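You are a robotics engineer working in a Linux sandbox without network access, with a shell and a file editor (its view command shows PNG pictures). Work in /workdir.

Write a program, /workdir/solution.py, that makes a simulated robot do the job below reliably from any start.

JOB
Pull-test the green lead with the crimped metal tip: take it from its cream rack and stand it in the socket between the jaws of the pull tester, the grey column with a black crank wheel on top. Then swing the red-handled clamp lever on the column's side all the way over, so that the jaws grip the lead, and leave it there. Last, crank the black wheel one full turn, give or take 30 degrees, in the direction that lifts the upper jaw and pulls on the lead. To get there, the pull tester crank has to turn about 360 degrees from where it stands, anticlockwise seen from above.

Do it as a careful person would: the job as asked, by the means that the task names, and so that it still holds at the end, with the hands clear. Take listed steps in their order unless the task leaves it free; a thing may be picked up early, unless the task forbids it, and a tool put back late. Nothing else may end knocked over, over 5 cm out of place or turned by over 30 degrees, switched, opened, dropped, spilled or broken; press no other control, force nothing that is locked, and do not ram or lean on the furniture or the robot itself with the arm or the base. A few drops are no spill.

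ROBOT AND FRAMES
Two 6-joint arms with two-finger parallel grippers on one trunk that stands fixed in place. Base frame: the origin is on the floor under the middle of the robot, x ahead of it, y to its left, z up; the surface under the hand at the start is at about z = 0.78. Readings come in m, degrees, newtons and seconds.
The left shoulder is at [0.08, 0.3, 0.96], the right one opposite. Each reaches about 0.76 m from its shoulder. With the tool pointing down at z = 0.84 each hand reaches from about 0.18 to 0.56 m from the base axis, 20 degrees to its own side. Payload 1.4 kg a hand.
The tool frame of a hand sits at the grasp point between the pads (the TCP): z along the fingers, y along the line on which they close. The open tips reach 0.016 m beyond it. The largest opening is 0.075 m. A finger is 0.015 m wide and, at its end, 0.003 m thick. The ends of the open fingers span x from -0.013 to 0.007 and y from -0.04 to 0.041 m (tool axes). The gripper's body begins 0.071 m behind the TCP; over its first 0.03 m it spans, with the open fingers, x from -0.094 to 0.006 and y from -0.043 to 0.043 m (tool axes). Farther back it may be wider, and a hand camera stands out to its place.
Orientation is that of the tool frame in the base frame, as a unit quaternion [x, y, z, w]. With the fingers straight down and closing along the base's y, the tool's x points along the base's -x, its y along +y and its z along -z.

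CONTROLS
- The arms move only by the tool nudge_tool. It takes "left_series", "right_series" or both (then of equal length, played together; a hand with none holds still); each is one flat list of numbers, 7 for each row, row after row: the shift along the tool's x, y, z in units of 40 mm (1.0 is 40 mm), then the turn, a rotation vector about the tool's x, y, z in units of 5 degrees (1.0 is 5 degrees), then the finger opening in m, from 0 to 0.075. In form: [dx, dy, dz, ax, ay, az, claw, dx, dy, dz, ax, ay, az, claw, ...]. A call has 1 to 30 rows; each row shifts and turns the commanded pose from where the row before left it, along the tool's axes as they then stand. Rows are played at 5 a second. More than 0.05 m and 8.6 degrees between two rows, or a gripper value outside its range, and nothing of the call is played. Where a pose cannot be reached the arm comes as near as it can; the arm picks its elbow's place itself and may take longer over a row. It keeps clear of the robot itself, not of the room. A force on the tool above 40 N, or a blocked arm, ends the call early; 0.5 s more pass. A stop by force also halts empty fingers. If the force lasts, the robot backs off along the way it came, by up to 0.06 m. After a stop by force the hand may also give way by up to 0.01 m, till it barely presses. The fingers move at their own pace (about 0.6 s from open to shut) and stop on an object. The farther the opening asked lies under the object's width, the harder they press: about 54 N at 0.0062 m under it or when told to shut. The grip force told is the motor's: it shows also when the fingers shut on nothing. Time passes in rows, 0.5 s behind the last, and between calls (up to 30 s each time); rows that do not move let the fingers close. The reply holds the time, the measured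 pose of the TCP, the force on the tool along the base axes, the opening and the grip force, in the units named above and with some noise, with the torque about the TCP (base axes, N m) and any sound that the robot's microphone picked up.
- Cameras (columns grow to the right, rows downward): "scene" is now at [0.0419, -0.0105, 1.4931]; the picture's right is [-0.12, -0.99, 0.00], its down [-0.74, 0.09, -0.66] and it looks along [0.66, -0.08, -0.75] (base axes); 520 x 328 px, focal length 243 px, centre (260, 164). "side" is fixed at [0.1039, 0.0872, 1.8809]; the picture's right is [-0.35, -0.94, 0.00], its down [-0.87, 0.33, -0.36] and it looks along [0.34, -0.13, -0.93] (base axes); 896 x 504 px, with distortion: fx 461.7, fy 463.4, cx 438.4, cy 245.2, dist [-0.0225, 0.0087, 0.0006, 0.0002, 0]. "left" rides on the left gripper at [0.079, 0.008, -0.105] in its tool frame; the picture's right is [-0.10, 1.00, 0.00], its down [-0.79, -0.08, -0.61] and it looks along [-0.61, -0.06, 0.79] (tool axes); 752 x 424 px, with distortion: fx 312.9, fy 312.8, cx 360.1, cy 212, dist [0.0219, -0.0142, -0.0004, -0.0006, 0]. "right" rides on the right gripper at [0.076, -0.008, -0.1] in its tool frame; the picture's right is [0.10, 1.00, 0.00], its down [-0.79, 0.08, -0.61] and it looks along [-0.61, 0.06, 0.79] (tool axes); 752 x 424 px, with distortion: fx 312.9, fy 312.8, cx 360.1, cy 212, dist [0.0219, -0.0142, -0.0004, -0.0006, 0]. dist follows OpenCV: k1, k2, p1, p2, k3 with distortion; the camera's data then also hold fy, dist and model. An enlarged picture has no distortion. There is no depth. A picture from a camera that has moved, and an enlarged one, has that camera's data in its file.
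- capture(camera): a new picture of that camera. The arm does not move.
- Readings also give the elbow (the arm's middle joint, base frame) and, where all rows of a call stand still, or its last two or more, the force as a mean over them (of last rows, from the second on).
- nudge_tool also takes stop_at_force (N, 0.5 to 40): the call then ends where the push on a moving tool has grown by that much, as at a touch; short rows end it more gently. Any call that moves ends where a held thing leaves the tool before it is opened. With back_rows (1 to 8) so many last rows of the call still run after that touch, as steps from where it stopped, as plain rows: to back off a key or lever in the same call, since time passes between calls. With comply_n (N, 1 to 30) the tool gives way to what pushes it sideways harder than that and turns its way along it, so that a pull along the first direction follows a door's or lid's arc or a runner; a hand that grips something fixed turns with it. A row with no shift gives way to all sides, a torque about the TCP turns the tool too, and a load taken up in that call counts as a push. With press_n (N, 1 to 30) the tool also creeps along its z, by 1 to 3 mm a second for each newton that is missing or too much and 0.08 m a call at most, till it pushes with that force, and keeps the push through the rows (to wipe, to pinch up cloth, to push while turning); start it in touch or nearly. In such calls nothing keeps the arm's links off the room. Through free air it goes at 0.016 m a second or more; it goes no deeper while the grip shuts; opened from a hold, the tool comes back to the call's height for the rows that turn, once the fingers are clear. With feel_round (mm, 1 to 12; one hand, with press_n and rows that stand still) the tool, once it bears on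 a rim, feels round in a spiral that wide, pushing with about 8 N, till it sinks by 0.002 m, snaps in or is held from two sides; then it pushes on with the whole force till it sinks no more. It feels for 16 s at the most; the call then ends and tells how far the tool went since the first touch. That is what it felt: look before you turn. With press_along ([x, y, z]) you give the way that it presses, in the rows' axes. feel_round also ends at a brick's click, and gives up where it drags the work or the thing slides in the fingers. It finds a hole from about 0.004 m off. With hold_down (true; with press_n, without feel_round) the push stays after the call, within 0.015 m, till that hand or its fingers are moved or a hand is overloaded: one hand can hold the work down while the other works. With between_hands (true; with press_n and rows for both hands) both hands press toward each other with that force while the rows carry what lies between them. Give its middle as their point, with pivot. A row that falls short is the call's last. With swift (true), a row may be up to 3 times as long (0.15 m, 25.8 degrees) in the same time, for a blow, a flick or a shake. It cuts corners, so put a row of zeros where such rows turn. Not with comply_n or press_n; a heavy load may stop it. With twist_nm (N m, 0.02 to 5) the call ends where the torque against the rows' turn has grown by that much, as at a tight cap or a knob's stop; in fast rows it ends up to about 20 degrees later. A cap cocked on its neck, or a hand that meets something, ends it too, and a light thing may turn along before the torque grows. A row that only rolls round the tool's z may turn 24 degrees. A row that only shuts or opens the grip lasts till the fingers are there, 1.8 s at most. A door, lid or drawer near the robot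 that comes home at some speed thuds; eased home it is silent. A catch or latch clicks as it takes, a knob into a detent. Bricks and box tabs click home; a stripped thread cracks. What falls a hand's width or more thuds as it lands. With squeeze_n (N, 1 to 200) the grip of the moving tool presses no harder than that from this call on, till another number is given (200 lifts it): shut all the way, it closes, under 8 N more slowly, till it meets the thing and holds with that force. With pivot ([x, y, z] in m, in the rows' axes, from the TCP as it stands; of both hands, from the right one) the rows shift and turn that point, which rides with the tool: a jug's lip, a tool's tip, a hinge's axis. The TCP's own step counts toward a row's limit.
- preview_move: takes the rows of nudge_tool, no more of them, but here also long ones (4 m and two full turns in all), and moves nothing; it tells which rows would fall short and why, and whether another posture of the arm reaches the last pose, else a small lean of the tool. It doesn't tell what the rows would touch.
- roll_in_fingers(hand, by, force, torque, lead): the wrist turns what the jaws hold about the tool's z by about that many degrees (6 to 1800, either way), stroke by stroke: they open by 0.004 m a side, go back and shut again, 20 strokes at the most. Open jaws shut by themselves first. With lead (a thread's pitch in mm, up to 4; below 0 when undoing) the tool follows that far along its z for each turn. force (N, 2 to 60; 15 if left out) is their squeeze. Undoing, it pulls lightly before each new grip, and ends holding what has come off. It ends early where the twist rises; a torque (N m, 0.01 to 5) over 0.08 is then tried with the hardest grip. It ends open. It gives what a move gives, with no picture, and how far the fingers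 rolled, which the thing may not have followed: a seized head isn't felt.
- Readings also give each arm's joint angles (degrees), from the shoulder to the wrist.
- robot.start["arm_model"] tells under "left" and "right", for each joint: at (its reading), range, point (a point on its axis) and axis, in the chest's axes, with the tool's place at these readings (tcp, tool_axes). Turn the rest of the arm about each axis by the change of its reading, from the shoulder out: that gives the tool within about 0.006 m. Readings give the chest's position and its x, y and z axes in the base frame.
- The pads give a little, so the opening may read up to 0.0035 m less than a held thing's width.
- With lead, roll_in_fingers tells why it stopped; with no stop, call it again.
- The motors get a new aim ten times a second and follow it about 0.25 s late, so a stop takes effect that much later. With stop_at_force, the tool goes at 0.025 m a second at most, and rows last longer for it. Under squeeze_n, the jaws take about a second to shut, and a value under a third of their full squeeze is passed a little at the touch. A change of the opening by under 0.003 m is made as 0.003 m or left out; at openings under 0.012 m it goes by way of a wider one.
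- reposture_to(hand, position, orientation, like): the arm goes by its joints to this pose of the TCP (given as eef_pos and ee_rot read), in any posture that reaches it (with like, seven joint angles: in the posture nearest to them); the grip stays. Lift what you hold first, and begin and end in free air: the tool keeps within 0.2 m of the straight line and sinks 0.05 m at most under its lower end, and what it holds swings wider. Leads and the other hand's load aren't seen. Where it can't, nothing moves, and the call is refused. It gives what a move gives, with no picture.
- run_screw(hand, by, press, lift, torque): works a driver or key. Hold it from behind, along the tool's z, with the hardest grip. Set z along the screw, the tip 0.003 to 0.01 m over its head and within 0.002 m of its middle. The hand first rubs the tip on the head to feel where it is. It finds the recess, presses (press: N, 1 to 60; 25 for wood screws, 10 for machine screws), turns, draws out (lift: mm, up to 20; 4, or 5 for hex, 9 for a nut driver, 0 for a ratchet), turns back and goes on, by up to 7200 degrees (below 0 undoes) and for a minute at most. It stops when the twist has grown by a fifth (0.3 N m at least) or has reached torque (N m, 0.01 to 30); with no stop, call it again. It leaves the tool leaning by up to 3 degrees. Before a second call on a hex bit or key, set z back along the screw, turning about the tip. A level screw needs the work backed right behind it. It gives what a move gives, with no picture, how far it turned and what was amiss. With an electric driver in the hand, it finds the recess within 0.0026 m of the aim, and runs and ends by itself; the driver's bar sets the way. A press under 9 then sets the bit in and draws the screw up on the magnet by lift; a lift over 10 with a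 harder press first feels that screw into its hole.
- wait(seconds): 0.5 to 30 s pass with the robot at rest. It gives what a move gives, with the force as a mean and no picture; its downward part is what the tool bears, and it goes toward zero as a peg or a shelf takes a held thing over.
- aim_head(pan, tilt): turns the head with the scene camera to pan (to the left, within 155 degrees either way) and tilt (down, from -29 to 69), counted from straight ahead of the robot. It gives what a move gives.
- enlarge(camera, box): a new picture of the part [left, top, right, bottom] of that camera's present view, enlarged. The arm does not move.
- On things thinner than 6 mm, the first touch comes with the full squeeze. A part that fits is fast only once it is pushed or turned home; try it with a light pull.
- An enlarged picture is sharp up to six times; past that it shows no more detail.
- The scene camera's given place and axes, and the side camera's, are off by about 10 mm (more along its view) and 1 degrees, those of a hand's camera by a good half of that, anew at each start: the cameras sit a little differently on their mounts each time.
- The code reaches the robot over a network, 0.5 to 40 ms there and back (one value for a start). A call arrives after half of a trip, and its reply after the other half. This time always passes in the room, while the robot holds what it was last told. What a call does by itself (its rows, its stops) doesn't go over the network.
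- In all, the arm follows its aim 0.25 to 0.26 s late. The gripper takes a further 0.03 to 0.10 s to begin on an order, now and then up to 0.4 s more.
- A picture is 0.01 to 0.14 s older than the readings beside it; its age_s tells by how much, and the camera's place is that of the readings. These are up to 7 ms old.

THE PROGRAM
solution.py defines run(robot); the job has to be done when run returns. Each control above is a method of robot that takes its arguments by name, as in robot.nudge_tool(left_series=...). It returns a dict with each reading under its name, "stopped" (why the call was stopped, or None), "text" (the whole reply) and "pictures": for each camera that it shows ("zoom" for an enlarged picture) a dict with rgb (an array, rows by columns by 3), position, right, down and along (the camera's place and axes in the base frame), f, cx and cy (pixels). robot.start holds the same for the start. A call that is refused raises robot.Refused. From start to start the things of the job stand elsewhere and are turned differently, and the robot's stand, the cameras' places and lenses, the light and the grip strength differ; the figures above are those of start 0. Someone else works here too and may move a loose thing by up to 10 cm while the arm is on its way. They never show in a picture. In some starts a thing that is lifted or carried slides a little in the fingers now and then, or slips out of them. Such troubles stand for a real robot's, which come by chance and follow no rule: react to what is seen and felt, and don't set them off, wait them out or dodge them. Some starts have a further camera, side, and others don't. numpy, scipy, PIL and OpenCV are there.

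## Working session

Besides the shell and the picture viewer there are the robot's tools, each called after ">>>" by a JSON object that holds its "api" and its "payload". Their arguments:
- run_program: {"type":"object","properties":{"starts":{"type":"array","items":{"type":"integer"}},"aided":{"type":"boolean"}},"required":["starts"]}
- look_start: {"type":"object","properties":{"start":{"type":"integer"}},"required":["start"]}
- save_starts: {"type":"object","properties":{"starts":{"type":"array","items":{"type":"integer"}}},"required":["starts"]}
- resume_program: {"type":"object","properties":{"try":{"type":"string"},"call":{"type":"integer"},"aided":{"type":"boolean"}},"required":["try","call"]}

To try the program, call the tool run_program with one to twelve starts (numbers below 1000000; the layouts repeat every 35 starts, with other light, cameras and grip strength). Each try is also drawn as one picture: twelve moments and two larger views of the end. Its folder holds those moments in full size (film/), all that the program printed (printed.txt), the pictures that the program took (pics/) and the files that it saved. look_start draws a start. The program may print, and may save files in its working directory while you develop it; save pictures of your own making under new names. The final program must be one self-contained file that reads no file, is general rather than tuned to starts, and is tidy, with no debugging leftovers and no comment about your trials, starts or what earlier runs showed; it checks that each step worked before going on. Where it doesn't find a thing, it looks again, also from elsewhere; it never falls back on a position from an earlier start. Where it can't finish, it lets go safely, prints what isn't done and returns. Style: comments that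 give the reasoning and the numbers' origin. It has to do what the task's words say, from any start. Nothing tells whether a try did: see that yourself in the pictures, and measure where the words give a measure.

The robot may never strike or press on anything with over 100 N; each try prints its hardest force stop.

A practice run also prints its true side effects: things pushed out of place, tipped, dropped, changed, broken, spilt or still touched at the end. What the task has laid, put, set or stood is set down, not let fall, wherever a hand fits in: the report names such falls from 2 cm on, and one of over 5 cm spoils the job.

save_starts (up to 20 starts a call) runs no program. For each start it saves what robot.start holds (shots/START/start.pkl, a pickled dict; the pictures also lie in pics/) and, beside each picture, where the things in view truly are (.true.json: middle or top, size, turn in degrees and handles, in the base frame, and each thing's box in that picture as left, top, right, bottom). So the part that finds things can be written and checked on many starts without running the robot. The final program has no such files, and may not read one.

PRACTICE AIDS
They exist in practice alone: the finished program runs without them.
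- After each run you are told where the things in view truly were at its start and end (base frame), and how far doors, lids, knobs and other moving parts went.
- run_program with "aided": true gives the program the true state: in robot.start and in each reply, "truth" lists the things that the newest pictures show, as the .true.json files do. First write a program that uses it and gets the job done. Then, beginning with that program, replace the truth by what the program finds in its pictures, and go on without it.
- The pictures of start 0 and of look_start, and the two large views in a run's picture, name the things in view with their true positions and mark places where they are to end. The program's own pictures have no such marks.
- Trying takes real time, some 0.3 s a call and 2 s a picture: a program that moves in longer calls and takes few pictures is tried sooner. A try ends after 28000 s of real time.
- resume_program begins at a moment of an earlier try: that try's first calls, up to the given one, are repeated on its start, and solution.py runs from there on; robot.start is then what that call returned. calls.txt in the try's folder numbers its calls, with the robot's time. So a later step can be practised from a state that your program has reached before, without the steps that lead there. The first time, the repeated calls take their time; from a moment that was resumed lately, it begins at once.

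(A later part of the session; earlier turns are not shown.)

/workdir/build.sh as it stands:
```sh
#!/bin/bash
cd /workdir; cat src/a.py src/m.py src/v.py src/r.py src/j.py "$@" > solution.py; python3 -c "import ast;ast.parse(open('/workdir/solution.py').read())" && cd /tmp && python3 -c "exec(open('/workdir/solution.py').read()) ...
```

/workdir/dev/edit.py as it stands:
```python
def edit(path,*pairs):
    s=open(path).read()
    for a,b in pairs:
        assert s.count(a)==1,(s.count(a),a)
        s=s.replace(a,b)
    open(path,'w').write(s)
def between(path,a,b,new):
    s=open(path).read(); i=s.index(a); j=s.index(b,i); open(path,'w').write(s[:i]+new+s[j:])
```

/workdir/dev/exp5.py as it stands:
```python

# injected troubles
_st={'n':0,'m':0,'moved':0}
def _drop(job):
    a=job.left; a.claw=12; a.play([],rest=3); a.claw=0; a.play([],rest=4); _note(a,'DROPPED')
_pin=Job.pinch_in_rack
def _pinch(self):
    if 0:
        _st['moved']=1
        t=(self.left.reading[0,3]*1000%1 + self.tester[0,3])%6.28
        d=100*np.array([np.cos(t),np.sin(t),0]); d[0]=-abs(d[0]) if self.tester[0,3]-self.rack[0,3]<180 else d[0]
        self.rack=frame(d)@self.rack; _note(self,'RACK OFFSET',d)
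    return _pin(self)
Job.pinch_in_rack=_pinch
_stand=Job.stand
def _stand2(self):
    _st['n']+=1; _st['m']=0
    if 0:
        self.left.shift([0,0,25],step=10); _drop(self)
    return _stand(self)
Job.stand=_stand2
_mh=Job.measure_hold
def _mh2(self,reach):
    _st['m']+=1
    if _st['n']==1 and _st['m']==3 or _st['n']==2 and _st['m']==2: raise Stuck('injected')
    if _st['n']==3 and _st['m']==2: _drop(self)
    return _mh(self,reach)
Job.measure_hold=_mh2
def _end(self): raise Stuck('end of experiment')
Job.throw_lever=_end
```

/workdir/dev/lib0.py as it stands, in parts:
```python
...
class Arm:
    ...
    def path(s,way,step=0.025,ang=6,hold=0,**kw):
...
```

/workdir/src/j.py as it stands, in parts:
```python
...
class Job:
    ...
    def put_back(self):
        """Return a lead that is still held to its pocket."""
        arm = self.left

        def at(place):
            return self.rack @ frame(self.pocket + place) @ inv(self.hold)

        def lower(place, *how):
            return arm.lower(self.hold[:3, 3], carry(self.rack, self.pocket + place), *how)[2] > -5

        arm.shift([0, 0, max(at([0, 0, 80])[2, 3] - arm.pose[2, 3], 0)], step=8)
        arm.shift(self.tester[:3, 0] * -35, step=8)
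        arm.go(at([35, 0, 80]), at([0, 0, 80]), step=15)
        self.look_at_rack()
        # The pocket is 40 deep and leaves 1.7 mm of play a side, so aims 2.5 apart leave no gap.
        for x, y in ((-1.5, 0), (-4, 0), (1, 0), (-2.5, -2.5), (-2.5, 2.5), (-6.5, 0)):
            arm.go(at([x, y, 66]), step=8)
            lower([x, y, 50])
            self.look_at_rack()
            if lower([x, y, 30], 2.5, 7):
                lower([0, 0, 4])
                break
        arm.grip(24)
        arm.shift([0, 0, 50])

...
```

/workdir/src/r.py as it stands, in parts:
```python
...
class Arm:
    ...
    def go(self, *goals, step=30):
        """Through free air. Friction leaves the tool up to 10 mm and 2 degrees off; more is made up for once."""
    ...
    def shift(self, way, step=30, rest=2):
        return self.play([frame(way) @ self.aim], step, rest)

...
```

>>> {"api": "run_program", "payload": {"starts": [19,10,7], "aided": true}}

```text
start 19: the program ran to its end; ended at 338 s after 217 calls; force stops 0; side effects: puller clamp was not taken as far as it goes; picture: runs/027_start19/film.png
truly, at the start (base frame, m): crimped lead middle [0.43, -0.005, 0.847], turned -180.0 degrees; pull tester lead socket top [0.61, 0.02, 0.8], turned -90.0 degrees; pull tester clamp lever middle [0.641, 0.106, 0.91], turned to 0.0 degrees (shut 0.0, open 70.0); pull tester crank middle [0.705, 0.015, 1.032], turned to -0.0 degrees (shut 0.0, open 360.0); parts bin middle [0.43, -0.33, 0.802], turned -90.0 degrees; bare lead middle [0.43, 0.42, 0.847], turned 0.0 degrees; terminal reel middle [0.43, 0.22, 0.791], turned -1.0 degrees; crimped lead middle [0.43, -0.125, 0.847], turned 180.0 degrees; crimping machine start button middle [0.571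, 0.349, 0.843], slid to -0.0 (shut 0.0, open 0.004); bare lead middle [0.43, 0.5, 0.847], turned 0.0 degrees; crimping machine power switch middle [0.568, 0.407, 0.84], turned to -0.0 degrees (shut 0.0, open 90.0); pull tester zero button middle [0.571, -0.195, 0.843], slid to -0.0 (shut 0.0, open 0.004); lead rack middle [0.43, 0.5, 0.804], turned -90.0 degrees; crimped lead middle [0.43, -0.085, 0.847], turned 180.0 degrees; sleeved lead middle [0.43, -0.52, 0.847], turned 0.0 degrees; pull tester power switch middle [0.568, -0.137, 0.84], turned to -0.0 degrees (shut 0.0, open 90.0)
truly, at the end (base frame, m): crimped lead middle [0.607, 0.023, 0.859], turned -162.0 degrees; pull tester lead socket top [0.61, 0.02, 0.8], turned -90.0 degrees; pull tester clamp lever middle [0.641, 0.106, 0.91], turned to 0.0 degrees (shut 0.0, open 70.0); pull tester crank middle [0.705, 0.015, 1.032], turned to -0.0 degrees (shut 0.0, open 360.0); parts bin middle [0.43, -0.33, 0.802], turned -90.0 degrees; bare lead middle [0.43, 0.42, 0.847], turned 0.0 degrees; terminal reel middle [0.43, 0.22, 0.791], turned -1.0 degrees; crimped lead middle [0.43, -0.124, 0.847], turned -180.0 degrees; crimping machine start button middle [0.571, 0.349, 0.843], slid to -0.0 (shut 0.0, open 0.004); pull tester zero button middle [0.571, -0.195, 0.843], slid to -0.0 (shut 0.0, open 0.004); sleeved lead middle [0.43, -0.52, 0.847], turned 0.0 degrees; crimping machine power switch middle [0.568, 0.407, 0.84], turned to -0.0 degrees (shut 0.0, open 90.0); crimped lead middle [0.429, -0.084, 0.847], turned -180.0 degrees; bare lead middle [0.43, 0.5, 0.847], turned 0.0 degrees; pull tester power switch middle [0.568, -0.137, 0.84], turned to -0.0 degrees (shut 0.0, open 90.0); crimped lead middle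 [0.428, 0.036, 0.847], turned -180.0 degrees
truly, parts that move: pull tester clamp lever turns from 0 (shut) to 70 (open) degrees: 0 at the start, 0 to 0 on the way, 0 at the end; pull tester crank turns from 0 (shut) to 360 (open) degrees: -0 at the start, -0 to -0 on the way, -0 at the end; crimping machine start button slides from 0 (shut) to 4 (open) mm: -0 at the start, -0 to -0 on the way, -0 at the end; crimping machine power switch turns from 0 (shut) to 90 (open) degrees: -0 at the start, -0 to -0 on the way, -0 at the end; pull tester zero button slides from 0 (shut) to 4 (open) mm: -0 at the start, -0 to -0 on the way, -0 at the end; pull tester power switch turns from 0 (shut) to 90 (open) degrees: -0 at the start, -0 to -0 on the way, -0 at the end; pull tester upper jaw slides from 0 (shut) to 18 (open) mm: 0 at the start, 0 to 0 on the way, 0 at the end; pull tester lead nut slides from 0 (shut) to 40 (open) mm: -0 at the start, -0 to -0 on the way, -0 at the end
Starting afresh, as injected.
Starting afresh, as injected.
Starting afresh, as the lead is not seen under the fingers.
Not done (end of experiment): the lever is not over; the crank has not made its one turn

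start 10: the program ran to its end; ended at 331 s after 230 calls; force stops 0; side effects: puller clamp was not taken as far as it goes; picture: runs/027_start10/film.png
truly, at the start (base frame, m): crimped lead middle [0.462, 0.01, 0.847], turned -180.0 degrees; pull tester lead socket top [0.56, 0.07, 0.8], turned -90.0 degrees; pull tester clamp lever middle [0.591, 0.156, 0.91], turned to 0.0 degrees (shut 0.0, open 70.0); pull tester crank middle [0.655, 0.065, 1.032], turned to -0.0 degrees (shut 0.0, open 360.0); parts bin middle [0.38, -0.28, 0.802], turned -90.0 degrees; terminal reel middle [0.38, 0.27, 0.791], turned -1.0 degrees; sleeved lead middle [0.38, -0.47, 0.847], turned 0.0 degrees; bare lead middle [0.38, 0.47, 0.847], turned 0.0 degrees; crimping machine power switch middle [0.518, 0.457, 0.84], turned to -0.0 degrees (shut 0.0, open 90.0); pull tester zero button middle [0.521, -0.145, 0.843], slid to -0.0 (shut 0.0, open 0.004); crimped lead middle [0.462, -0.11, 0.847], turned 180.0 degrees; crimped lead middle [0.462, -0.07, 0.847], turned 180.0 degrees; sleeved lead middle [0.38, -0.55, 0.847], turned 0.0 degrees; pull tester power switch middle [0.518, -0.087, 0.84], turned to -0.0 degrees (shut 0.0, open 90.0); lead rack middle [0.38, -0.55, 0.804], turned -90.0 degrees; crimped lead middle [0.462, 0.05, 0.847], turned 180.0 degrees
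truly, at the end (base frame, m): crimped lead middle [0.534, 0.011, 0.812], turned -39.0 degrees; pull tester lead socket top [0.56, 0.07, 0.8], turned -90.0 degrees; pull tester clamp lever middle [0.591, 0.156, 0.91], turned to 0.0 degrees (shut 0.0, open 70.0); pull tester crank middle [0.655, 0.065, 1.032], turned to -0.0 degrees (shut 0.0, open 360.0); parts bin middle [0.38, -0.28, 0.802], turned -90.0 degrees; terminal reel middle [0.38, 0.27, 0.791], turned -1.0 degrees; crimped lead middle [0.462, -0.11, 0.847], turned -180.0 degrees; sleeved lead middle [0.38, -0.47, 0.847], turned 0.0 degrees; pull tester zero button middle [0.521, -0.145, 0.843], slid to -0.0 (shut 0.0, open 0.004); crimping machine power switch middle [0.518, 0.457, 0.84], turned to -0.0 degrees (shut 0.0, open 90.0); crimped lead middle [0.462, -0.07, 0.847], turned -180.0 degrees; bare lead middle [0.38, 0.55, 0.847], turned 0.0 degrees; sleeved lead middle [0.38, -0.51, 0.847], turned 0.0 degrees; pull tester power switch middle [0.518, -0.087, 0.84], turned to -0.0 degrees (shut 0.0, open 90.0); lead rack middle [0.38, 0.55, 0.804], turned -90.0 degrees; pull tester upper jaw middle [0.561, 0.092, 0.907], slid to 0.0 (shut 0.0, open 0.018)
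truly, parts that move: pull tester clamp lever turns from 0 (shut) to 70 (open) degrees: 0 at the start, 0 to 0 on the way, 0 at the end; pull tester crank turns from 0 (shut) to 360 (open) degrees: -0 at the start, -0 to -0 on the way, -0 at the end; crimping machine power switch turns from 0 (shut) to 90 (open) degrees: -0 at the start, -0 to -0 on the way, -0 at the end; pull tester zero button slides from 0 (shut) to 4 (open) mm: -0 at the start, -0 to -0 on the way, -0 at the end; pull tester power switch turns from 0 (shut) to 90 (open) degrees: -0 at the start, -0 to -0 on the way, -0 at the end; pull tester upper jaw slides from 0 (shut) to 18 (open) mm: 0 at the start, 0 to 0 on the way, 0 at the end; pull tester lead nut slides from 0 (shut) to 40 (open) mm: -0 at the start, -0 to -0 on the way, -0 at the end; pull tester pulling head slides from 0 (shut) to 42 (open) mm: 0 at the start, 0 to 0 on the way, 0 at the end
Starting afresh, as injected.
Not done (the green crimped lead is not found): the lead is not in the socket; the lever is not over; the crank has not made its one turn

start 7: the program ran to its end; ended at 407 s after 247 calls; force stops 0; side effects: puller clamp was not taken as far as it goes; picture: runs/027_start7/film.png
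truly, at the start (base frame, m): crimped lead middle [0.393, -0.04, 0.847], turned -180.0 degrees; pull tester lead socket top [0.51, 0.02, 0.8], turned -90.0 degrees; pull tester clamp lever middle [0.541, 0.106, 0.91], turned to 0.0 degrees (shut 0.0, open 70.0); pull tester crank middle [0.605, 0.015, 1.032], turned to -0.0 degrees (shut 0.0, open 360.0); parts bin middle [0.33, -0.33, 0.802], turned -90.0 degrees; terminal reel middle [0.33, 0.22, 0.791], turned -1.0 degrees; bare lead middle [0.33, 0.42, 0.847], turned 0.0 degrees; crimped lead middle [0.393, -0.16, 0.847], turned 180.0 degrees; crimping machine start button middle [0.471, 0.349, 0.843], slid to -0.0 (shut 0.0, open 0.004); pull tester zero button middle [0.471, -0.195, 0.843], slid to -0.0 (shut 0.0, open 0.004); crimping machine power switch middle [0.468, 0.407, 0.84], turned to -0.0 degrees (shut 0.0, open 90.0); crimped lead middle [0.393, -0.12, 0.847], turned 180.0 degrees; bare lead middle [0.33, 0.5, 0.847], turned 0.0 degrees; lead rack middle [0.33, 0.5, 0.804], turned -90.0 degrees; sleeved lead middle [0.33, -0.52, 0.847], turned 0.0 degrees; pull tester power switch middle [0.468, -0.137, 0.84], turned to -0.0 degrees (shut 0.0, open 90.0)
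truly, at the end (base frame, m): crimped lead middle [0.316, 0.018, 0.782], turned 8.0 degrees; pull tester lead socket top [0.51, 0.02, 0.8], turned -90.0 degrees; pull tester clamp lever middle [0.541, 0.106, 0.91], turned to 0.0 degrees (shut 0.0, open 70.0); pull tester crank middle [0.605, 0.015, 1.032], turned to -0.0 degrees (shut 0.0, open 360.0); bare lead middle [0.33, 0.42, 0.847], turned 0.0 degrees; parts bin middle [0.33, -0.33, 0.802], turned -90.0 degrees; crimped lead middle [0.393, -0.16, 0.847], turned -180.0 degrees; terminal reel middle [0.33, 0.22, 0.791], turned -1.0 degrees; crimping machine start button middle [0.471, 0.349, 0.843], slid to -0.0 (shut 0.0, open 0.004); crimped lead middle [0.393, -0.12, 0.847], turned -180.0 degrees; pull tester zero button middle [0.471, -0.195, 0.843], slid to -0.0 (shut 0.0, open 0.004); bare lead middle [0.33, 0.5, 0.847], turned 0.0 degrees; crimping machine power switch middle [0.468, 0.407, 0.84], turned to -0.0 degrees (shut 0.0, open 90.0); crimped lead middle [0.393, -0.08, 0.847], turned -180.0 degrees; pull tester power switch middle [0.468, -0.137, 0.84], turned to -0.0 degrees (shut 0.0, open 90.0); lead rack middle [0.33, 0.5, 0.804], turned -90.0 degrees
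truly, parts that move: pull tester clamp lever turns from 0 (shut) to 70 (open) degrees: 0 at the start, 0 to 0 on the way, 0 at the end; pull tester crank turns from 0 (shut) to 360 (open) degrees: -0 at the start, -0 to -0 on the way, -0 at the end; crimping machine start button slides from 0 (shut) to 4 (open) mm: -0 at the start, -0 to -0 on the way, -0 at the end; pull tester zero button slides from 0 (shut) to 4 (open) mm: -0 at the start, -0 to -0 on the way, -0 at the end; crimping machine power switch turns from 0 (shut) to 90 (open) degrees: -0 at the start, -0 to -0 on the way, -0 at the end; pull tester power switch turns from 0 (shut) to 90 (open) degrees: -0 at the start, -0 to -0 on the way, -0 at the end; pull tester upper jaw slides from 0 (shut) to 18 (open) mm: 0 at the start, 0 to 0 on the way, 0 at the end; pull tester lead nut slides from 0 (shut) to 40 (open) mm: -0 at the start, -0 to -0 on the way, -0 at the end
Starting afresh, as injected.
Not done (the green crimped lead is not found): the lead is not in the socket; the lever is not over; the crank has not made its one turn
```

```bash
cd /workdir && for s in 10 7; do echo == $s; grep -v "trace" runs/027_start$s/log.txt | awk '$1>64' | awk '/lower/{l=$0;next}{if(l)print l; l=""; print} /thud/{exit}' | cut -c1-110 | head -48; done; ls runs/027_start10/pics | head -40
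```

```text
== 10
66    lower [ 0.9 -0.7 -0. ] 0  F[ 3.8 -2.8  1.5] w0.8 e64 L0.0 C-0.0
66     true lead [559.  72. 914.] 2 
66 look left 0.34 [ 0.5 -0.3 -0.6  0.1  0.1 -0. ] 
66 look right 0.27 [ 0.1  0.  -0.2  0.  -0.1  0.1] 
66 stereo [-2.1  0.7 54.8] [ -1.6   3.1 153.3] moved [-0.2  0.1 -0.1] [ 0.1 -0.1 -0.1] True 
77    lower [-0.  -0.4 -0.8] 0  F[ 2.1 -2.4  2.1] w0.8 e68 L0.0 C-0.0
84 go left True [477.9  -7.8 993.7] [ 0.1 -0.2 -6.6  0.5  0.9 -0.2]  F[ 4.5 -3.2  0.9] w0.8 e74 L0.0 C-0.0
84     true lead [464.  14. 920.] 1 
84 look left 0.38 [ 2.5  3.6 -1.   0.4 -0.   0.8] 
86 go left True [474.7 -12.8 979.7] [-0.1 -0.1 -6.5  0.6  0.9 -0.1]  F[ 2.9 -4.1  0.4] w0.8 e77 L0.0 C-0.0
92    lower [-0.3 -0.1  0.5] 0  F[ 2.8 -3.1  1. ] w0.8 e80 L0.0 C-0.0
92     true lead [461.   9. 897.] 0 
92 look left 0.43 [-1.  -0.3  0.2 -0.  -0.2 -0.2] 
99    lower [  0.2   0.5 -13.9] 7.50  F[ 2.4 -1.7  0.6] w0.8 e81 L0.0 C-0.0
101 go left True [472.5 -12.3 979.7] [-0.4  0.7 -2.2  0.7  1.  -0.3]  F[-0.4  0.1 -2.4] w0.8 e77 L0.0 C-0.0
108    lower [ 0.5 -0.   0.2] 0  F[ 2.9 -3.   0.2] w0.8 e80 L0.0 C-0.0
108     true lead [459.   9. 897.] 0 
108 look left 0.43 [ 0.2 -0.1 -0.2  0.   0.1  0.1] 
116    lower [ -0.3   0.5 -14.2] 7.50  F[ 1.9 -3.   0.7] w0.8 e81 L0.0 C-0.0
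120 go left True [477.7 -12.5 979.7] [ 0.4 -2.2  2.3 -0.2 -0.2  0. ]  F[ 1.4 -1.7  2.2] w0.8 e76 L0.0 C-0.0
125    lower [ 1.4 -0.7  0.5] 0  F[-2.5  2.  -0.6] w0.8 e80 L0.0 C-0.0
125     true lead [462.   8. 897.] 1 
125 look left 0.42 [-1.  -0.8  0.5 -0.1 -0.  -0.2] 
132    lower [  0.5  -0.3 -14.7] 7.50  F[ 1.4 -2.   1.1] w0.8 e81 L0.0 C-0.0
134 go left True [474.6 -13.7 979.7] [-0.   1.   5.3  0.5  0.3 -0.1]  F[-2.3  3.2 -2.7] w0.8 e75 L0.0 C-0.0
147    lower [ 0.3  0.7 -1. ] 6.00  F[ 1.1 -0.3  2.3] w0.8 e80 L0.0 C-0.0
147     true lead [461.   8. 898.] 0 
147 look left 0.41 [ 1.1  1.1  0.2  0.1 -0.   0.2] 
151    lower [ -0.6  -1.  -21. ] 7.50  F[ 1.1 -2.   2.1] w0.8 e80 L0.0 C-0.0
153 go left True [473.4 -10.  979.7] [-0.1 -0.6 14.3  0.8  0.5  0.2]  F[-0.8  0.2 -2.3] w0.8 e73 L0.0 C-0.0
164    lower [ 0.9 -0.8 -0.3] 0  F[ 2.9 -3.1  1.1] w0.8 e80 L0.0 C-0.0
164     true lead [459.  11. 897.] 1 
164 look left 0.42 [-0.9 -1.6 -0.5 -0.  -0.  -0.2] 
173    lower [ 0.2 -0.6 -9.7] 7.50  F[ 2.  -3.9  0.9] w0.8 e82 L0.0 C-0.0
177 go left True [470.6 -10.9 979.7] [ 0.  -0.2  2.6  0.2 -0.  -0.2]  F[ 3.9 -3.9  0.2] w0.8 e78 L0.0 C-0.0
184    lower [-0.2  0.1 -0.8] 0  F[ 3.3 -3.2  1.3] w0.8 e82 L0.0 C-0.0
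184     true lead [457.  11. 898.] 1 
184 look left 0.44 [ 1.   1.8 -0.2 -0.  -0.   0.1] 
195    lower [ 0.5  1.1 -9.9] 7.50  F[ 2.  -2.1  1.6] w0.8 e85 L0.0 C-0.0
203 go right True [ 398.  -302.2  984.5] [-1.7  1.8  0.  -0.1 -0.2  0.3]  F[-2.7  0.7 -2.1] w75.2 e96 L0.0 C-0
207 go left True [397.4 299.4 985.8] [-3.1 -4.6 12.5 -0.6 -1.1  0.2]  F[-2.6 -1.2 -2.1] w24.0 e92 L0.0 C-0.0
211 go left True [537.5  52.7 977. ] [ 1.8 -2.8  4.4 -0.5 -0.5 -0.1]  F[-0.8  0.1  1.8] w24.0 e77 L0.0 C-0.0
211 look left 0.35 [-0.5  2.2  1.5 -0.3  0.2 -0.1] 
211 stands [-0.3 -6.2 -0.1] [-0.1 -2.5 98.5] 0.00 None 
214 go left True [527.9  72.9 970. ] [ 2.7 -3.2 -4.9  0.2  0.2  1. ]  F[ 4.1 -2.5  1.3] w24.0 e88 L0.0 C-0.0
214 look left 0.31 [ 0.4  0.7 -0.3 -0.2  0.2  0.1] 
214 stands [-0.8 -2.5 -0. ] [-1.2 -3.7 98.5] 0.00 None 
219 go left True [397.4 299.4 985.8] [ 0.4 -2.  -2.4  0.  -0.2  0.7]  F[-3.7 -1.  -1.9] w24.0 e95 L0.0 C-0.0
== 7
71    lower [ 0.9 -0.4 -1. ] 1.50  F[ 0.9 -1.4  0.9] w0.7 e67 L0.0 C-0.0
71     true lead [510.  24. 914.] 1 
71 look left 0.41 [ 0.9  2.  -0.2  0.  -0.   0.2] 
71 look right 0.32 [-0.1  0.4 -0.2 -0.  -0.   0. ] 
71 stereo [-1.4  2.6 55.7] [ -0.9   4.4 154.1] moved [-0.8  0.1  0.1] [-0.2 -0.1  0.1] True 
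84    lower [0.4 0.  0.3] 0  F[ 0.4 -1.3  2. ] w0.7 e71 L0.0 C-0.0
90 go left True [403.1 -45.4 991.7] [ 1.  -0.4 -2.7  0.1  0.7 -0.4]  F[ 2.6 -3.9  1.6] w0.7 e72 L0.0 C-0.0
90     true lead [396. -40. 922.] 1 
90 look left 0.40 [ 1.4  0.5 -2.1 -0.   0.1  0.3] 
93 go left True [402.1 -46.3 977.7] [-0.3  1.  -4.6  0.8  0.9 -0.3]  F[ 3.  -4.5  2.2] w0.7 e76 L0.0 C-0.0
98    lower [ 0.4  0.5 -0.5] 0  F[ 2.3 -2.6  1.6] w0.7 e78 L0.0 C-0.0
98     true lead [393. -40. 898.] 1 
98 look left 0.48 [-0.3 -0.   0.1 -0.  -0.1  0. ] 
104    lower [  1.6  -0.7 -16.9] 7.50  F[ 1.3 -3.   0.4] w0.7 e79 L0.0 C-0.0
105 go left True [399.6 -46.2 977.7] [-4.4  2.6 -1.2  0.9  1.  -0.4]  F[ 0.2  0.4 -2.2] w0.7 e77 L0.0 C-0.0
113    lower [0.8 0.  0.1] 0  F[ 0.3 -2.2  1.8] w0.7 e80 L0.0 C-0.0
113     true lead [389. -41. 897.] 1 
113 look left 0.49 [-1.  -0.8  0.4  0.  -0.  -0.2] 
119    lower [  0.6  -0.4 -18.7] 7.50  F[ 1.7 -2.8  1.2] w0.7 e80 L0.0 C-0.0
121 go left True [405.2 -45.3 977.7] [-6.5  2.   8.5  0.7  0.6 -0.3]  F[-0.4  0.1 -2.3] w0.7 e74 L0.0 C-0.0
136    lower [-0.7  0.6 -7. ] 16.00  F[ 0.5 -0.5  1.3] w0.7 e78 L0.0 C-0.0
136     true lead [396. -40. 904.] 0 
136 look left 0.46 [-0.1 -0.1 -0.  -0.1 -0.  -0.1] 
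140    lower [ -0.3   0.7 -26.7] 7.50  F[ 0.1 -1.3  0.8] w0.7 e78 L0.0 C-0.0
145 go left False [401.7 -47.4 977.7] [ 5.7 -8.8 18.6 -2.9 -2.2  0.8]  F[ 1.  -3.7  5.8] w0.7 e73 L0.0 C-0.0
163    lower [ 3.5 -3.  -1.9] 15.00  F[-2.1  1.9  0.1] w0.7 e79 L0.0 C-0.0
163     true lead [389. -38. 899.] 0 
163 look left 0.47 [1.1 1.  0.1 0.1 0.  0.3] 
167    lower [  2.4  -4.1 -21.9] 7.50  F[-1.1  1.9  0.2] w0.7 e79 L0.0 C-0.0
172 go left True [400.7 -43.6 977.7] [-5.1  4.3  5.6  0.4  0.1 -0. ]  F[-2.5  4.3 -2. ] w0.7 e78 L0.0 C-0.0
183    lower [ 0.3 -0.4 -1. ] 6.00  F[-0.4 -2.   1.3] w0.7 e80 L0.0 C-0.0
183     true lead [391. -38. 898.] 0 
183 look left 0.45 [-0.7 -0.8 -0.   0.  -0.  -0.2] 
188    lower [  1.    0.1 -20.7] 7.50  F[ 0.6 -1.7  1.2] w0.7 e80 L0.0 C-0.0
190 go left True [397.4 -45.4 977.7] [-5.5  4.3  9.8  1.1  0.9 -0.4]  F[ 0.4  1.  -2. ] w0.7 e75 L0.0 C-0.0
200    lower [ 0.9 -1.4 -0.6] 0  F[ 0.5 -3.1  0.4] w0.7 e80 L0.0 C-0.0
200     true lead [387. -40. 897.] 0 
200 look left 0.51 [-0.1 -0.  -0.1 -0.   0.  -0.1] 
207    lower [  0.    0.3 -18.5] 7.50  F[-0.4 -1.9  1.2] w0.7 e80 L0.0 C-0.0
209 !!  heard: thud 
000_left.json
000_left.png
000_right.json
000_right.png
000_scene.json
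000_scene.png
000_side.json
000_side.png
002_scene.json
002_scene.png
003_zoom.json
003_zoom.png
006_left.json
006_left.png
011_scene.json
011_scene.png
012_zoom.json
012_zoom.png
015_left.json
015_left.png
017_left.json
017_left.png
027_left.json
027_left.png
029_left.json
029_left.png
034_left.json
034_left.png
038_left.json
038_left.png
039_right.json
039_right.png
040_zoom.json
040_zoom.png
043_left.json
043_left.png
051_left.json
051_left.png
052_right.json
052_right.png
```

```bash
cd /workdir && awk '$1>=72 && $1<=141' runs/027_start7/log.txt | grep -v "trace\|true lead" | cut -c1-100
```

```text
76    lower [ -0.1  -1.1 -18.4] 0  F[-0.5  0.3  1.9] w0.7 e67 L0.0 C-0.0
77    lower [  0.1  -1.1 -15.3] 0  F[-1.5  2.1 -0.2] w0.7 e67 L0.0 C-0.0
78    lower [ -1.2   1.1 -14.7] 2.50  F[0.1 0.4 2.3] w0.7 e67 L0.0 C-0.0
79    lower [ 0.9 -0.2 -8.4] 0  F[ 0.7 -1.6  1.4] w0.7 e69 L0.0 C-0.0
80    lower [ 1.2 -0.3 -6.5] 0  F[-1.1  0.5  1. ] w0.7 e69 L0.0 C-0.0
82    lower [-1.5  0.8 -6.9] 2.50  F[-1.   0.   1.8] w0.7 e69 L0.0 C-0.0
83    lower [-0.3  0.7 -2. ] 0  F[ 1.3 -0.3  2.3] w0.7 e70 L0.0 C-0.0
84    lower [0.4 0.  0.3] 0  F[ 0.4 -1.3  2. ] w0.7 e71 L0.0 C-0.0
90 go left True [403.1 -45.4 991.7] [ 1.  -0.4 -2.7  0.1  0.7 -0.4]  F[ 2.6 -3.9  1.6] w0.7 e72 L0.0
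90 look left 0.40 [ 1.4  0.5 -2.1 -0.   0.1  0.3] 
93 go left True [402.1 -46.3 977.7] [-0.3  1.  -4.6  0.8  0.9 -0.3]  F[ 3.  -4.5  2.2] w0.7 e76 L0.0
94    lower [  1.1  -0.6 -10.4] 4.00  F[ 2.7 -3.2  1.7] w0.7 e76 L0.0 C-0.0
95    lower [ 0.   1.3 -8.9] 0  F[ 1.5 -3.3  1.5] w0.7 e76 L0.0 C-0.0
97    lower [ 0.7  0.4 -4.1] 0  F[ 1.5 -2.3  1. ] w0.7 e78 L0.0 C-0.0
98    lower [ 0.4  0.5 -0.5] 0  F[ 2.3 -2.6  1.6] w0.7 e78 L0.0 C-0.0
98 look left 0.48 [-0.3 -0.   0.1 -0.  -0.1  0. ] 
100    lower [  1.5  -0.8 -16.9] 0  F[ 2.5 -3.1  1.1] w0.7 e79 L0.0 C-0.0
101    lower [  1.6  -0.7 -16.9] 2.50  F[ 2.3 -2.6  0.9] w0.7 e79 L0.0 C-0.0
102    lower [  1.6  -0.7 -16.9] 5.00  F[ 1.4 -1.7  0.4] w0.7 e79 L0.0 C-0.0
104    lower [  1.6  -0.7 -16.9] 7.50  F[ 1.3 -3.   0.4] w0.7 e79 L0.0 C-0.0
105 go left True [399.6 -46.2 977.7] [-4.4  2.6 -1.2  0.9  1.  -0.4]  F[ 0.2  0.4 -2.2] w0.7 e77 L0.
107    lower [  5.5  -2.8 -15.9] 4.00  F[ 0.1  1.6 -1.2] w0.7 e76 L0.0 C-0.0
108    lower [  3.3  -0.4 -16.5] 8.00  F[-1.2  3.6 -1.5] w0.7 e76 L0.0 C-0.0
109    lower [  0.2   1.8 -15.5] 12.00  F[-2.3  3.   0.2] w0.7 e76 L0.0 C-0.0
111    lower [ -0.2   2.4 -11.6] 0  F[ 0.7 -1.3  2.2] w0.7 e77 L0.0 C-0.0
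112    lower [ 0.3  2.1 -7.1] 0  F[ 1.  -0.6  1.7] w0.7 e78 L0.0 C-0.0
113    lower [0.8 0.  0.1] 0  F[ 0.3 -2.2  1.8] w0.7 e80 L0.0 C-0.0
113 look left 0.49 [-1.  -0.8  0.4  0.  -0.  -0.2] 
116    lower [  0.6  -0.3 -19. ] 0  F[ 3.5 -5.5  1.3] w0.7 e80 L0.0 C-0.0
117    lower [  0.6  -0.3 -18.8] 2.50  F[ 1.4 -2.9  1.2] w0.7 e80 L0.0 C-0.0
118    lower [  0.6  -0.4 -18.8] 5.00  F[ 0.7 -2.6  1. ] w0.7 e80 L0.0 C-0.0
119    lower [  0.6  -0.4 -18.7] 7.50  F[ 1.7 -2.8  1.2] w0.7 e80 L0.0 C-0.0
121 go left True [405.2 -45.3 977.7] [-6.5  2.   8.5  0.7  0.6 -0.3]  F[-0.4  0.1 -2.3] w0.7 e74 L0.
122    lower [  7.2  -2.1 -25.4] 4.00  F[-1.4  1.4 -0.4] w0.7 e74 L0.0 C-0.0
124    lower [  3.4   0.2 -26.3] 8.00  F[-1.2  0.1  0.6] w0.7 e74 L0.0 C-0.0
125    lower [ -0.1   2.6 -25.3] 12.00  F[-2.   0.8 -0.4] w0.7 e74 L0.0 C-0.0
126    lower [ -0.4   1.5 -20.9] 0  F[-0.1 -1.1  1.6] w0.7 e75 L0.0 C-0.0
128    lower [  1.5  -1.  -14.9] 0  F[ 0.9 -2.3  0.2] w0.7 e76 L0.0 C-0.0
129    lower [  0.5  -0.5 -10.2] 0  F[ 0.2 -1.5  1.4] w0.7 e77 L0.0 C-0.0
130    lower [ 0.1 -0.  -7.6] 0  F[ 0.4 -1.1  0.8] w0.7 e78 L0.0 C-0.0
132    lower [-0.7  0.5 -7.2] 4.00  F[-0.2 -0.7  0.7] w0.7 e78 L0.0 C-0.0
133    lower [-0.7  0.5 -7.1] 8.00  F[-0.2 -0.8  2.3] w0.7 e78 L0.0 C-0.0
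134    lower [-0.7  0.7 -7.1] 12.00  F[-0.2 -2.1  1.5] w0.7 e78 L0.0 C-0.0
136    lower [-0.7  0.6 -7. ] 16.00  F[ 0.5 -0.5  1.3] w0.7 e78 L0.0 C-0.0
136 look left 0.46 [-0.1 -0.1 -0.  -0.1 -0.  -0.1] 
138    lower [ -0.6   0.9 -26.9] 2.50  F[-0.1 -0.6  1.2] w0.7 e78 L0.0 C-0.0
139    lower [ -0.3   0.8 -26.8] 5.00  F[ 0.6 -0.5  2. ] w0.7 e78 L0.0 C-0.0
140    lower [ -0.3   0.7 -26.7] 7.50  F[ 0.1 -1.3  0.8] w0.7 e78 L0.0 C-0.0
```

```bash
cd /workdir && python3 - <<'E'
import sys; sys.path.insert(0,'dev')
from edit import *
J='src/j.py'
edit(J,("        arm.shift([0, 0, max(at([0, 0, 80])","        self.right.go(self.right.ready)     # it has been looking on from over the rack\n        arm.shift([0, 0, max(at([0, 0, 80])"))
E
./build.sh dev/dbg.py dev/exp5.py && echo ok
```

```text
ok
```

>>> {"api": "run_program", "payload": {"starts": [10,7], "aided": true}}

```text
start 10: the program ran to its end; ended at 326 s after 218 calls; force stops 0; side effects: puller clamp was not taken as far as it goes; picture: runs/028_start10/film.png
truly, at the start (base frame, m): crimped lead middle [0.462, 0.01, 0.847], turned -180.0 degrees; pull tester lead socket top [0.56, 0.07, 0.8], turned -90.0 degrees; pull tester clamp lever middle [0.591, 0.156, 0.91], turned to 0.0 degrees (shut 0.0, open 70.0); pull tester crank middle [0.655, 0.065, 1.032], turned to -0.0 degrees (shut 0.0, open 360.0); parts bin middle [0.38, -0.28, 0.802], turned -90.0 degrees; terminal reel middle [0.38, 0.27, 0.791], turned -1.0 degrees; sleeved lead middle [0.38, -0.47, 0.847], turned 0.0 degrees; bare lead middle [0.38, 0.47, 0.847], turned 0.0 degrees; crimping machine power switch middle [0.518, 0.457, 0.84], turned to -0.0 degrees (shut 0.0, open 90.0); pull tester zero button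 middle [0.521, -0.145, 0.843], slid to -0.0 (shut 0.0, open 0.004); crimped lead middle [0.462, -0.11, 0.847], turned 180.0 degrees; crimped lead middle [0.462, -0.07, 0.847], turned 180.0 degrees; sleeved lead middle [0.38, -0.55, 0.847], turned 0.0 degrees; pull tester power switch middle [0.518, -0.087, 0.84], turned to -0.0 degrees (shut 0.0, open 90.0); lead rack middle [0.38, -0.55, 0.804], turned -90.0 degrees; crimped lead middle [0.462, 0.05, 0.847], turned 180.0 degrees
truly, at the end (base frame, m): crimped lead middle [0.563, 0.073, 0.859], turned -155.0 degrees; pull tester lead socket top [0.56, 0.07, 0.8], turned -90.0 degrees; pull tester clamp lever middle [0.591, 0.156, 0.91], turned to 0.0 degrees (shut 0.0, open 70.0); pull tester crank middle [0.655, 0.065, 1.032], turned to -0.0 degrees (shut 0.0, open 360.0); parts bin middle [0.38, -0.28, 0.802], turned -90.0 degrees; terminal reel middle [0.38, 0.27, 0.791], turned -1.0 degrees; bare lead middle [0.38, 0.47, 0.847], turned 0.0 degrees; crimping machine start button middle [0.521, 0.399, 0.843], slid to -0.0 (shut 0.0, open 0.004); crimped lead middle [0.462, -0.11, 0.847], turned -180.0 degrees; sleeved lead middle [0.38, -0.47, 0.847], turned 0.0 degrees; pull tester zero button middle [0.521, -0.145, 0.843], slid to -0.0 (shut 0.0, open 0.004); crimping machine power switch middle [0.518, 0.457, 0.84], turned to -0.0 degrees (shut 0.0, open 90.0); crimped lead middle [0.462, -0.07, 0.847], turned -180.0 degrees; sleeved lead middle [0.38, -0.51, 0.847], turned 0.0 degrees; bare lead middle [0.38, 0.55, 0.847], turned 0.0 degrees; pull tester power switch middle [0.518, -0.087, 0.84], turned to -0.0 degrees (shut 0.0, open 90.0)
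truly, parts that move: pull tester clamp lever turns from 0 (shut) to 70 (open) degrees: 0 at the start, 0 to 0 on the way, 0 at the end; pull tester crank turns from 0 (shut) to 360 (open) degrees: -0 at the start, -0 to -0 on the way, -0 at the end; crimping machine power switch turns from 0 (shut) to 90 (open) degrees: -0 at the start, -0 to -0 on the way, -0 at the end; pull tester zero button slides from 0 (shut) to 4 (open) mm: -0 at the start, -0 to -0 on the way, -0 at the end; pull tester power switch turns from 0 (shut) to 90 (open) degrees: -0 at the start, -0 to -0 on the way, -0 at the end; pull tester upper jaw slides from 0 (shut) to 18 (open) mm: 0 at the start, 0 to 0 on the way, 0 at the end; pull tester lead nut slides from 0 (shut) to 40 (open) mm: -0 at the start, -0 to -0 on the way, -0 at the end; pull tester pulling head slides from 0 (shut) to 42 (open) mm: 0 at the start, 0 to 0 on the way, 0 at the end
Starting afresh, as injected.
Starting afresh, as injected.
Starting afresh, as the lead is not seen under the fingers.
Not done (end of experiment): the lever is not over; the crank has not made its one turn

start 7: the program ran to its end; ended at 336 s after 217 calls; force stops 0; side effects: puller clamp was not taken as far as it goes; picture: runs/028_start7/film.png
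truly, at the start (base frame, m): crimped lead middle [0.393, -0.04, 0.847], turned -180.0 degrees; pull tester lead socket top [0.51, 0.02, 0.8], turned -90.0 degrees; pull tester clamp lever middle [0.541, 0.106, 0.91], turned to 0.0 degrees (shut 0.0, open 70.0); pull tester crank middle [0.605, 0.015, 1.032], turned to -0.0 degrees (shut 0.0, open 360.0); parts bin middle [0.33, -0.33, 0.802], turned -90.0 degrees; terminal reel middle [0.33, 0.22, 0.791], turned -1.0 degrees; bare lead middle [0.33, 0.42, 0.847], turned 0.0 degrees; crimped lead middle [0.393, -0.16, 0.847], turned 180.0 degrees; crimping machine start button middle [0.471, 0.349, 0.843], slid to -0.0 (shut 0.0, open 0.004); pull tester zero button middle [0.471, -0.195, 0.843], slid to -0.0 (shut 0.0, open 0.004); crimping machine power switch middle [0.468, 0.407, 0.84], turned to -0.0 degrees (shut 0.0, open 90.0); crimped lead middle [0.393, -0.12, 0.847], turned 180.0 degrees; bare lead middle [0.33, 0.5, 0.847], turned 0.0 degrees; lead rack middle [0.33, 0.5, 0.804], turned -90.0 degrees; sleeved lead middle [0.33, -0.52, 0.847], turned 0.0 degrees; pull tester power switch middle [0.468, -0.137, 0.84], turned to -0.0 degrees (shut 0.0, open 90.0)
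truly, at the end (base frame, m): crimped lead middle [0.511, 0.023, 0.859], turned -179.0 degrees; pull tester lead socket top [0.51, 0.02, 0.8], turned -90.0 degrees; pull tester clamp lever middle [0.541, 0.106, 0.91], turned to 0.0 degrees (shut 0.0, open 70.0); pull tester crank middle [0.605, 0.015, 1.032], turned to -0.0 degrees (shut 0.0, open 360.0); bare lead middle [0.33, 0.42, 0.847], turned 0.0 degrees; parts bin middle [0.33, -0.33, 0.802], turned -90.0 degrees; crimped lead middle [0.393, -0.16, 0.847], turned -180.0 degrees; terminal reel middle [0.33, 0.22, 0.791], turned -1.0 degrees; crimping machine start button middle [0.471, 0.349, 0.843], slid to -0.0 (shut 0.0, open 0.004); crimped lead middle [0.393, -0.12, 0.847], turned -180.0 degrees; bare lead middle [0.33, 0.5, 0.847], turned 0.0 degrees; pull tester zero button middle [0.471, -0.195, 0.843], slid to -0.0 (shut 0.0, open 0.004); crimping machine power switch middle [0.468, 0.407, 0.84], turned to -0.0 degrees (shut 0.0, open 90.0); lead rack middle [0.33, 0.5, 0.804], turned -90.0 degrees; crimped lead middle [0.393, -0.08, 0.847], turned -180.0 degrees; pull tester power switch middle [0.468, -0.137, 0.84], turned to -0.0 degrees (shut 0.0, open 90.0)
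truly, parts that move: pull tester clamp lever turns from 0 (shut) to 70 (open) degrees: 0 at the start, 0 to 0 on the way, 0 at the end; pull tester crank turns from 0 (shut) to 360 (open) degrees: -0 at the start, -0 to -0 on the way, -0 at the end; crimping machine start button slides from 0 (shut) to 4 (open) mm: -0 at the start, -0 to -0 on the way, -0 at the end; pull tester zero button slides from 0 (shut) to 4 (open) mm: -0 at the start, -0 to -0 on the way, -0 at the end; crimping machine power switch turns from 0 (shut) to 90 (open) degrees: -0 at the start, -0 to -0 on the way, -0 at the end; pull tester power switch turns from 0 (shut) to 90 (open) degrees: -0 at the start, -0 to -0 on the way, -0 at the end; pull tester upper jaw slides from 0 (shut) to 18 (open) mm: 0 at the start, 0 to 0 on the way, 0 at the end; pull tester lead nut slides from 0 (shut) to 40 (open) mm: -0 at the start, -0 to -0 on the way, -0 at the end
Starting afresh, as injected.
Starting afresh, as injected.
Starting afresh, as the lead is not seen under the fingers.
Not done (end of experiment): the lever is not over; the crank has not made its one turn
```

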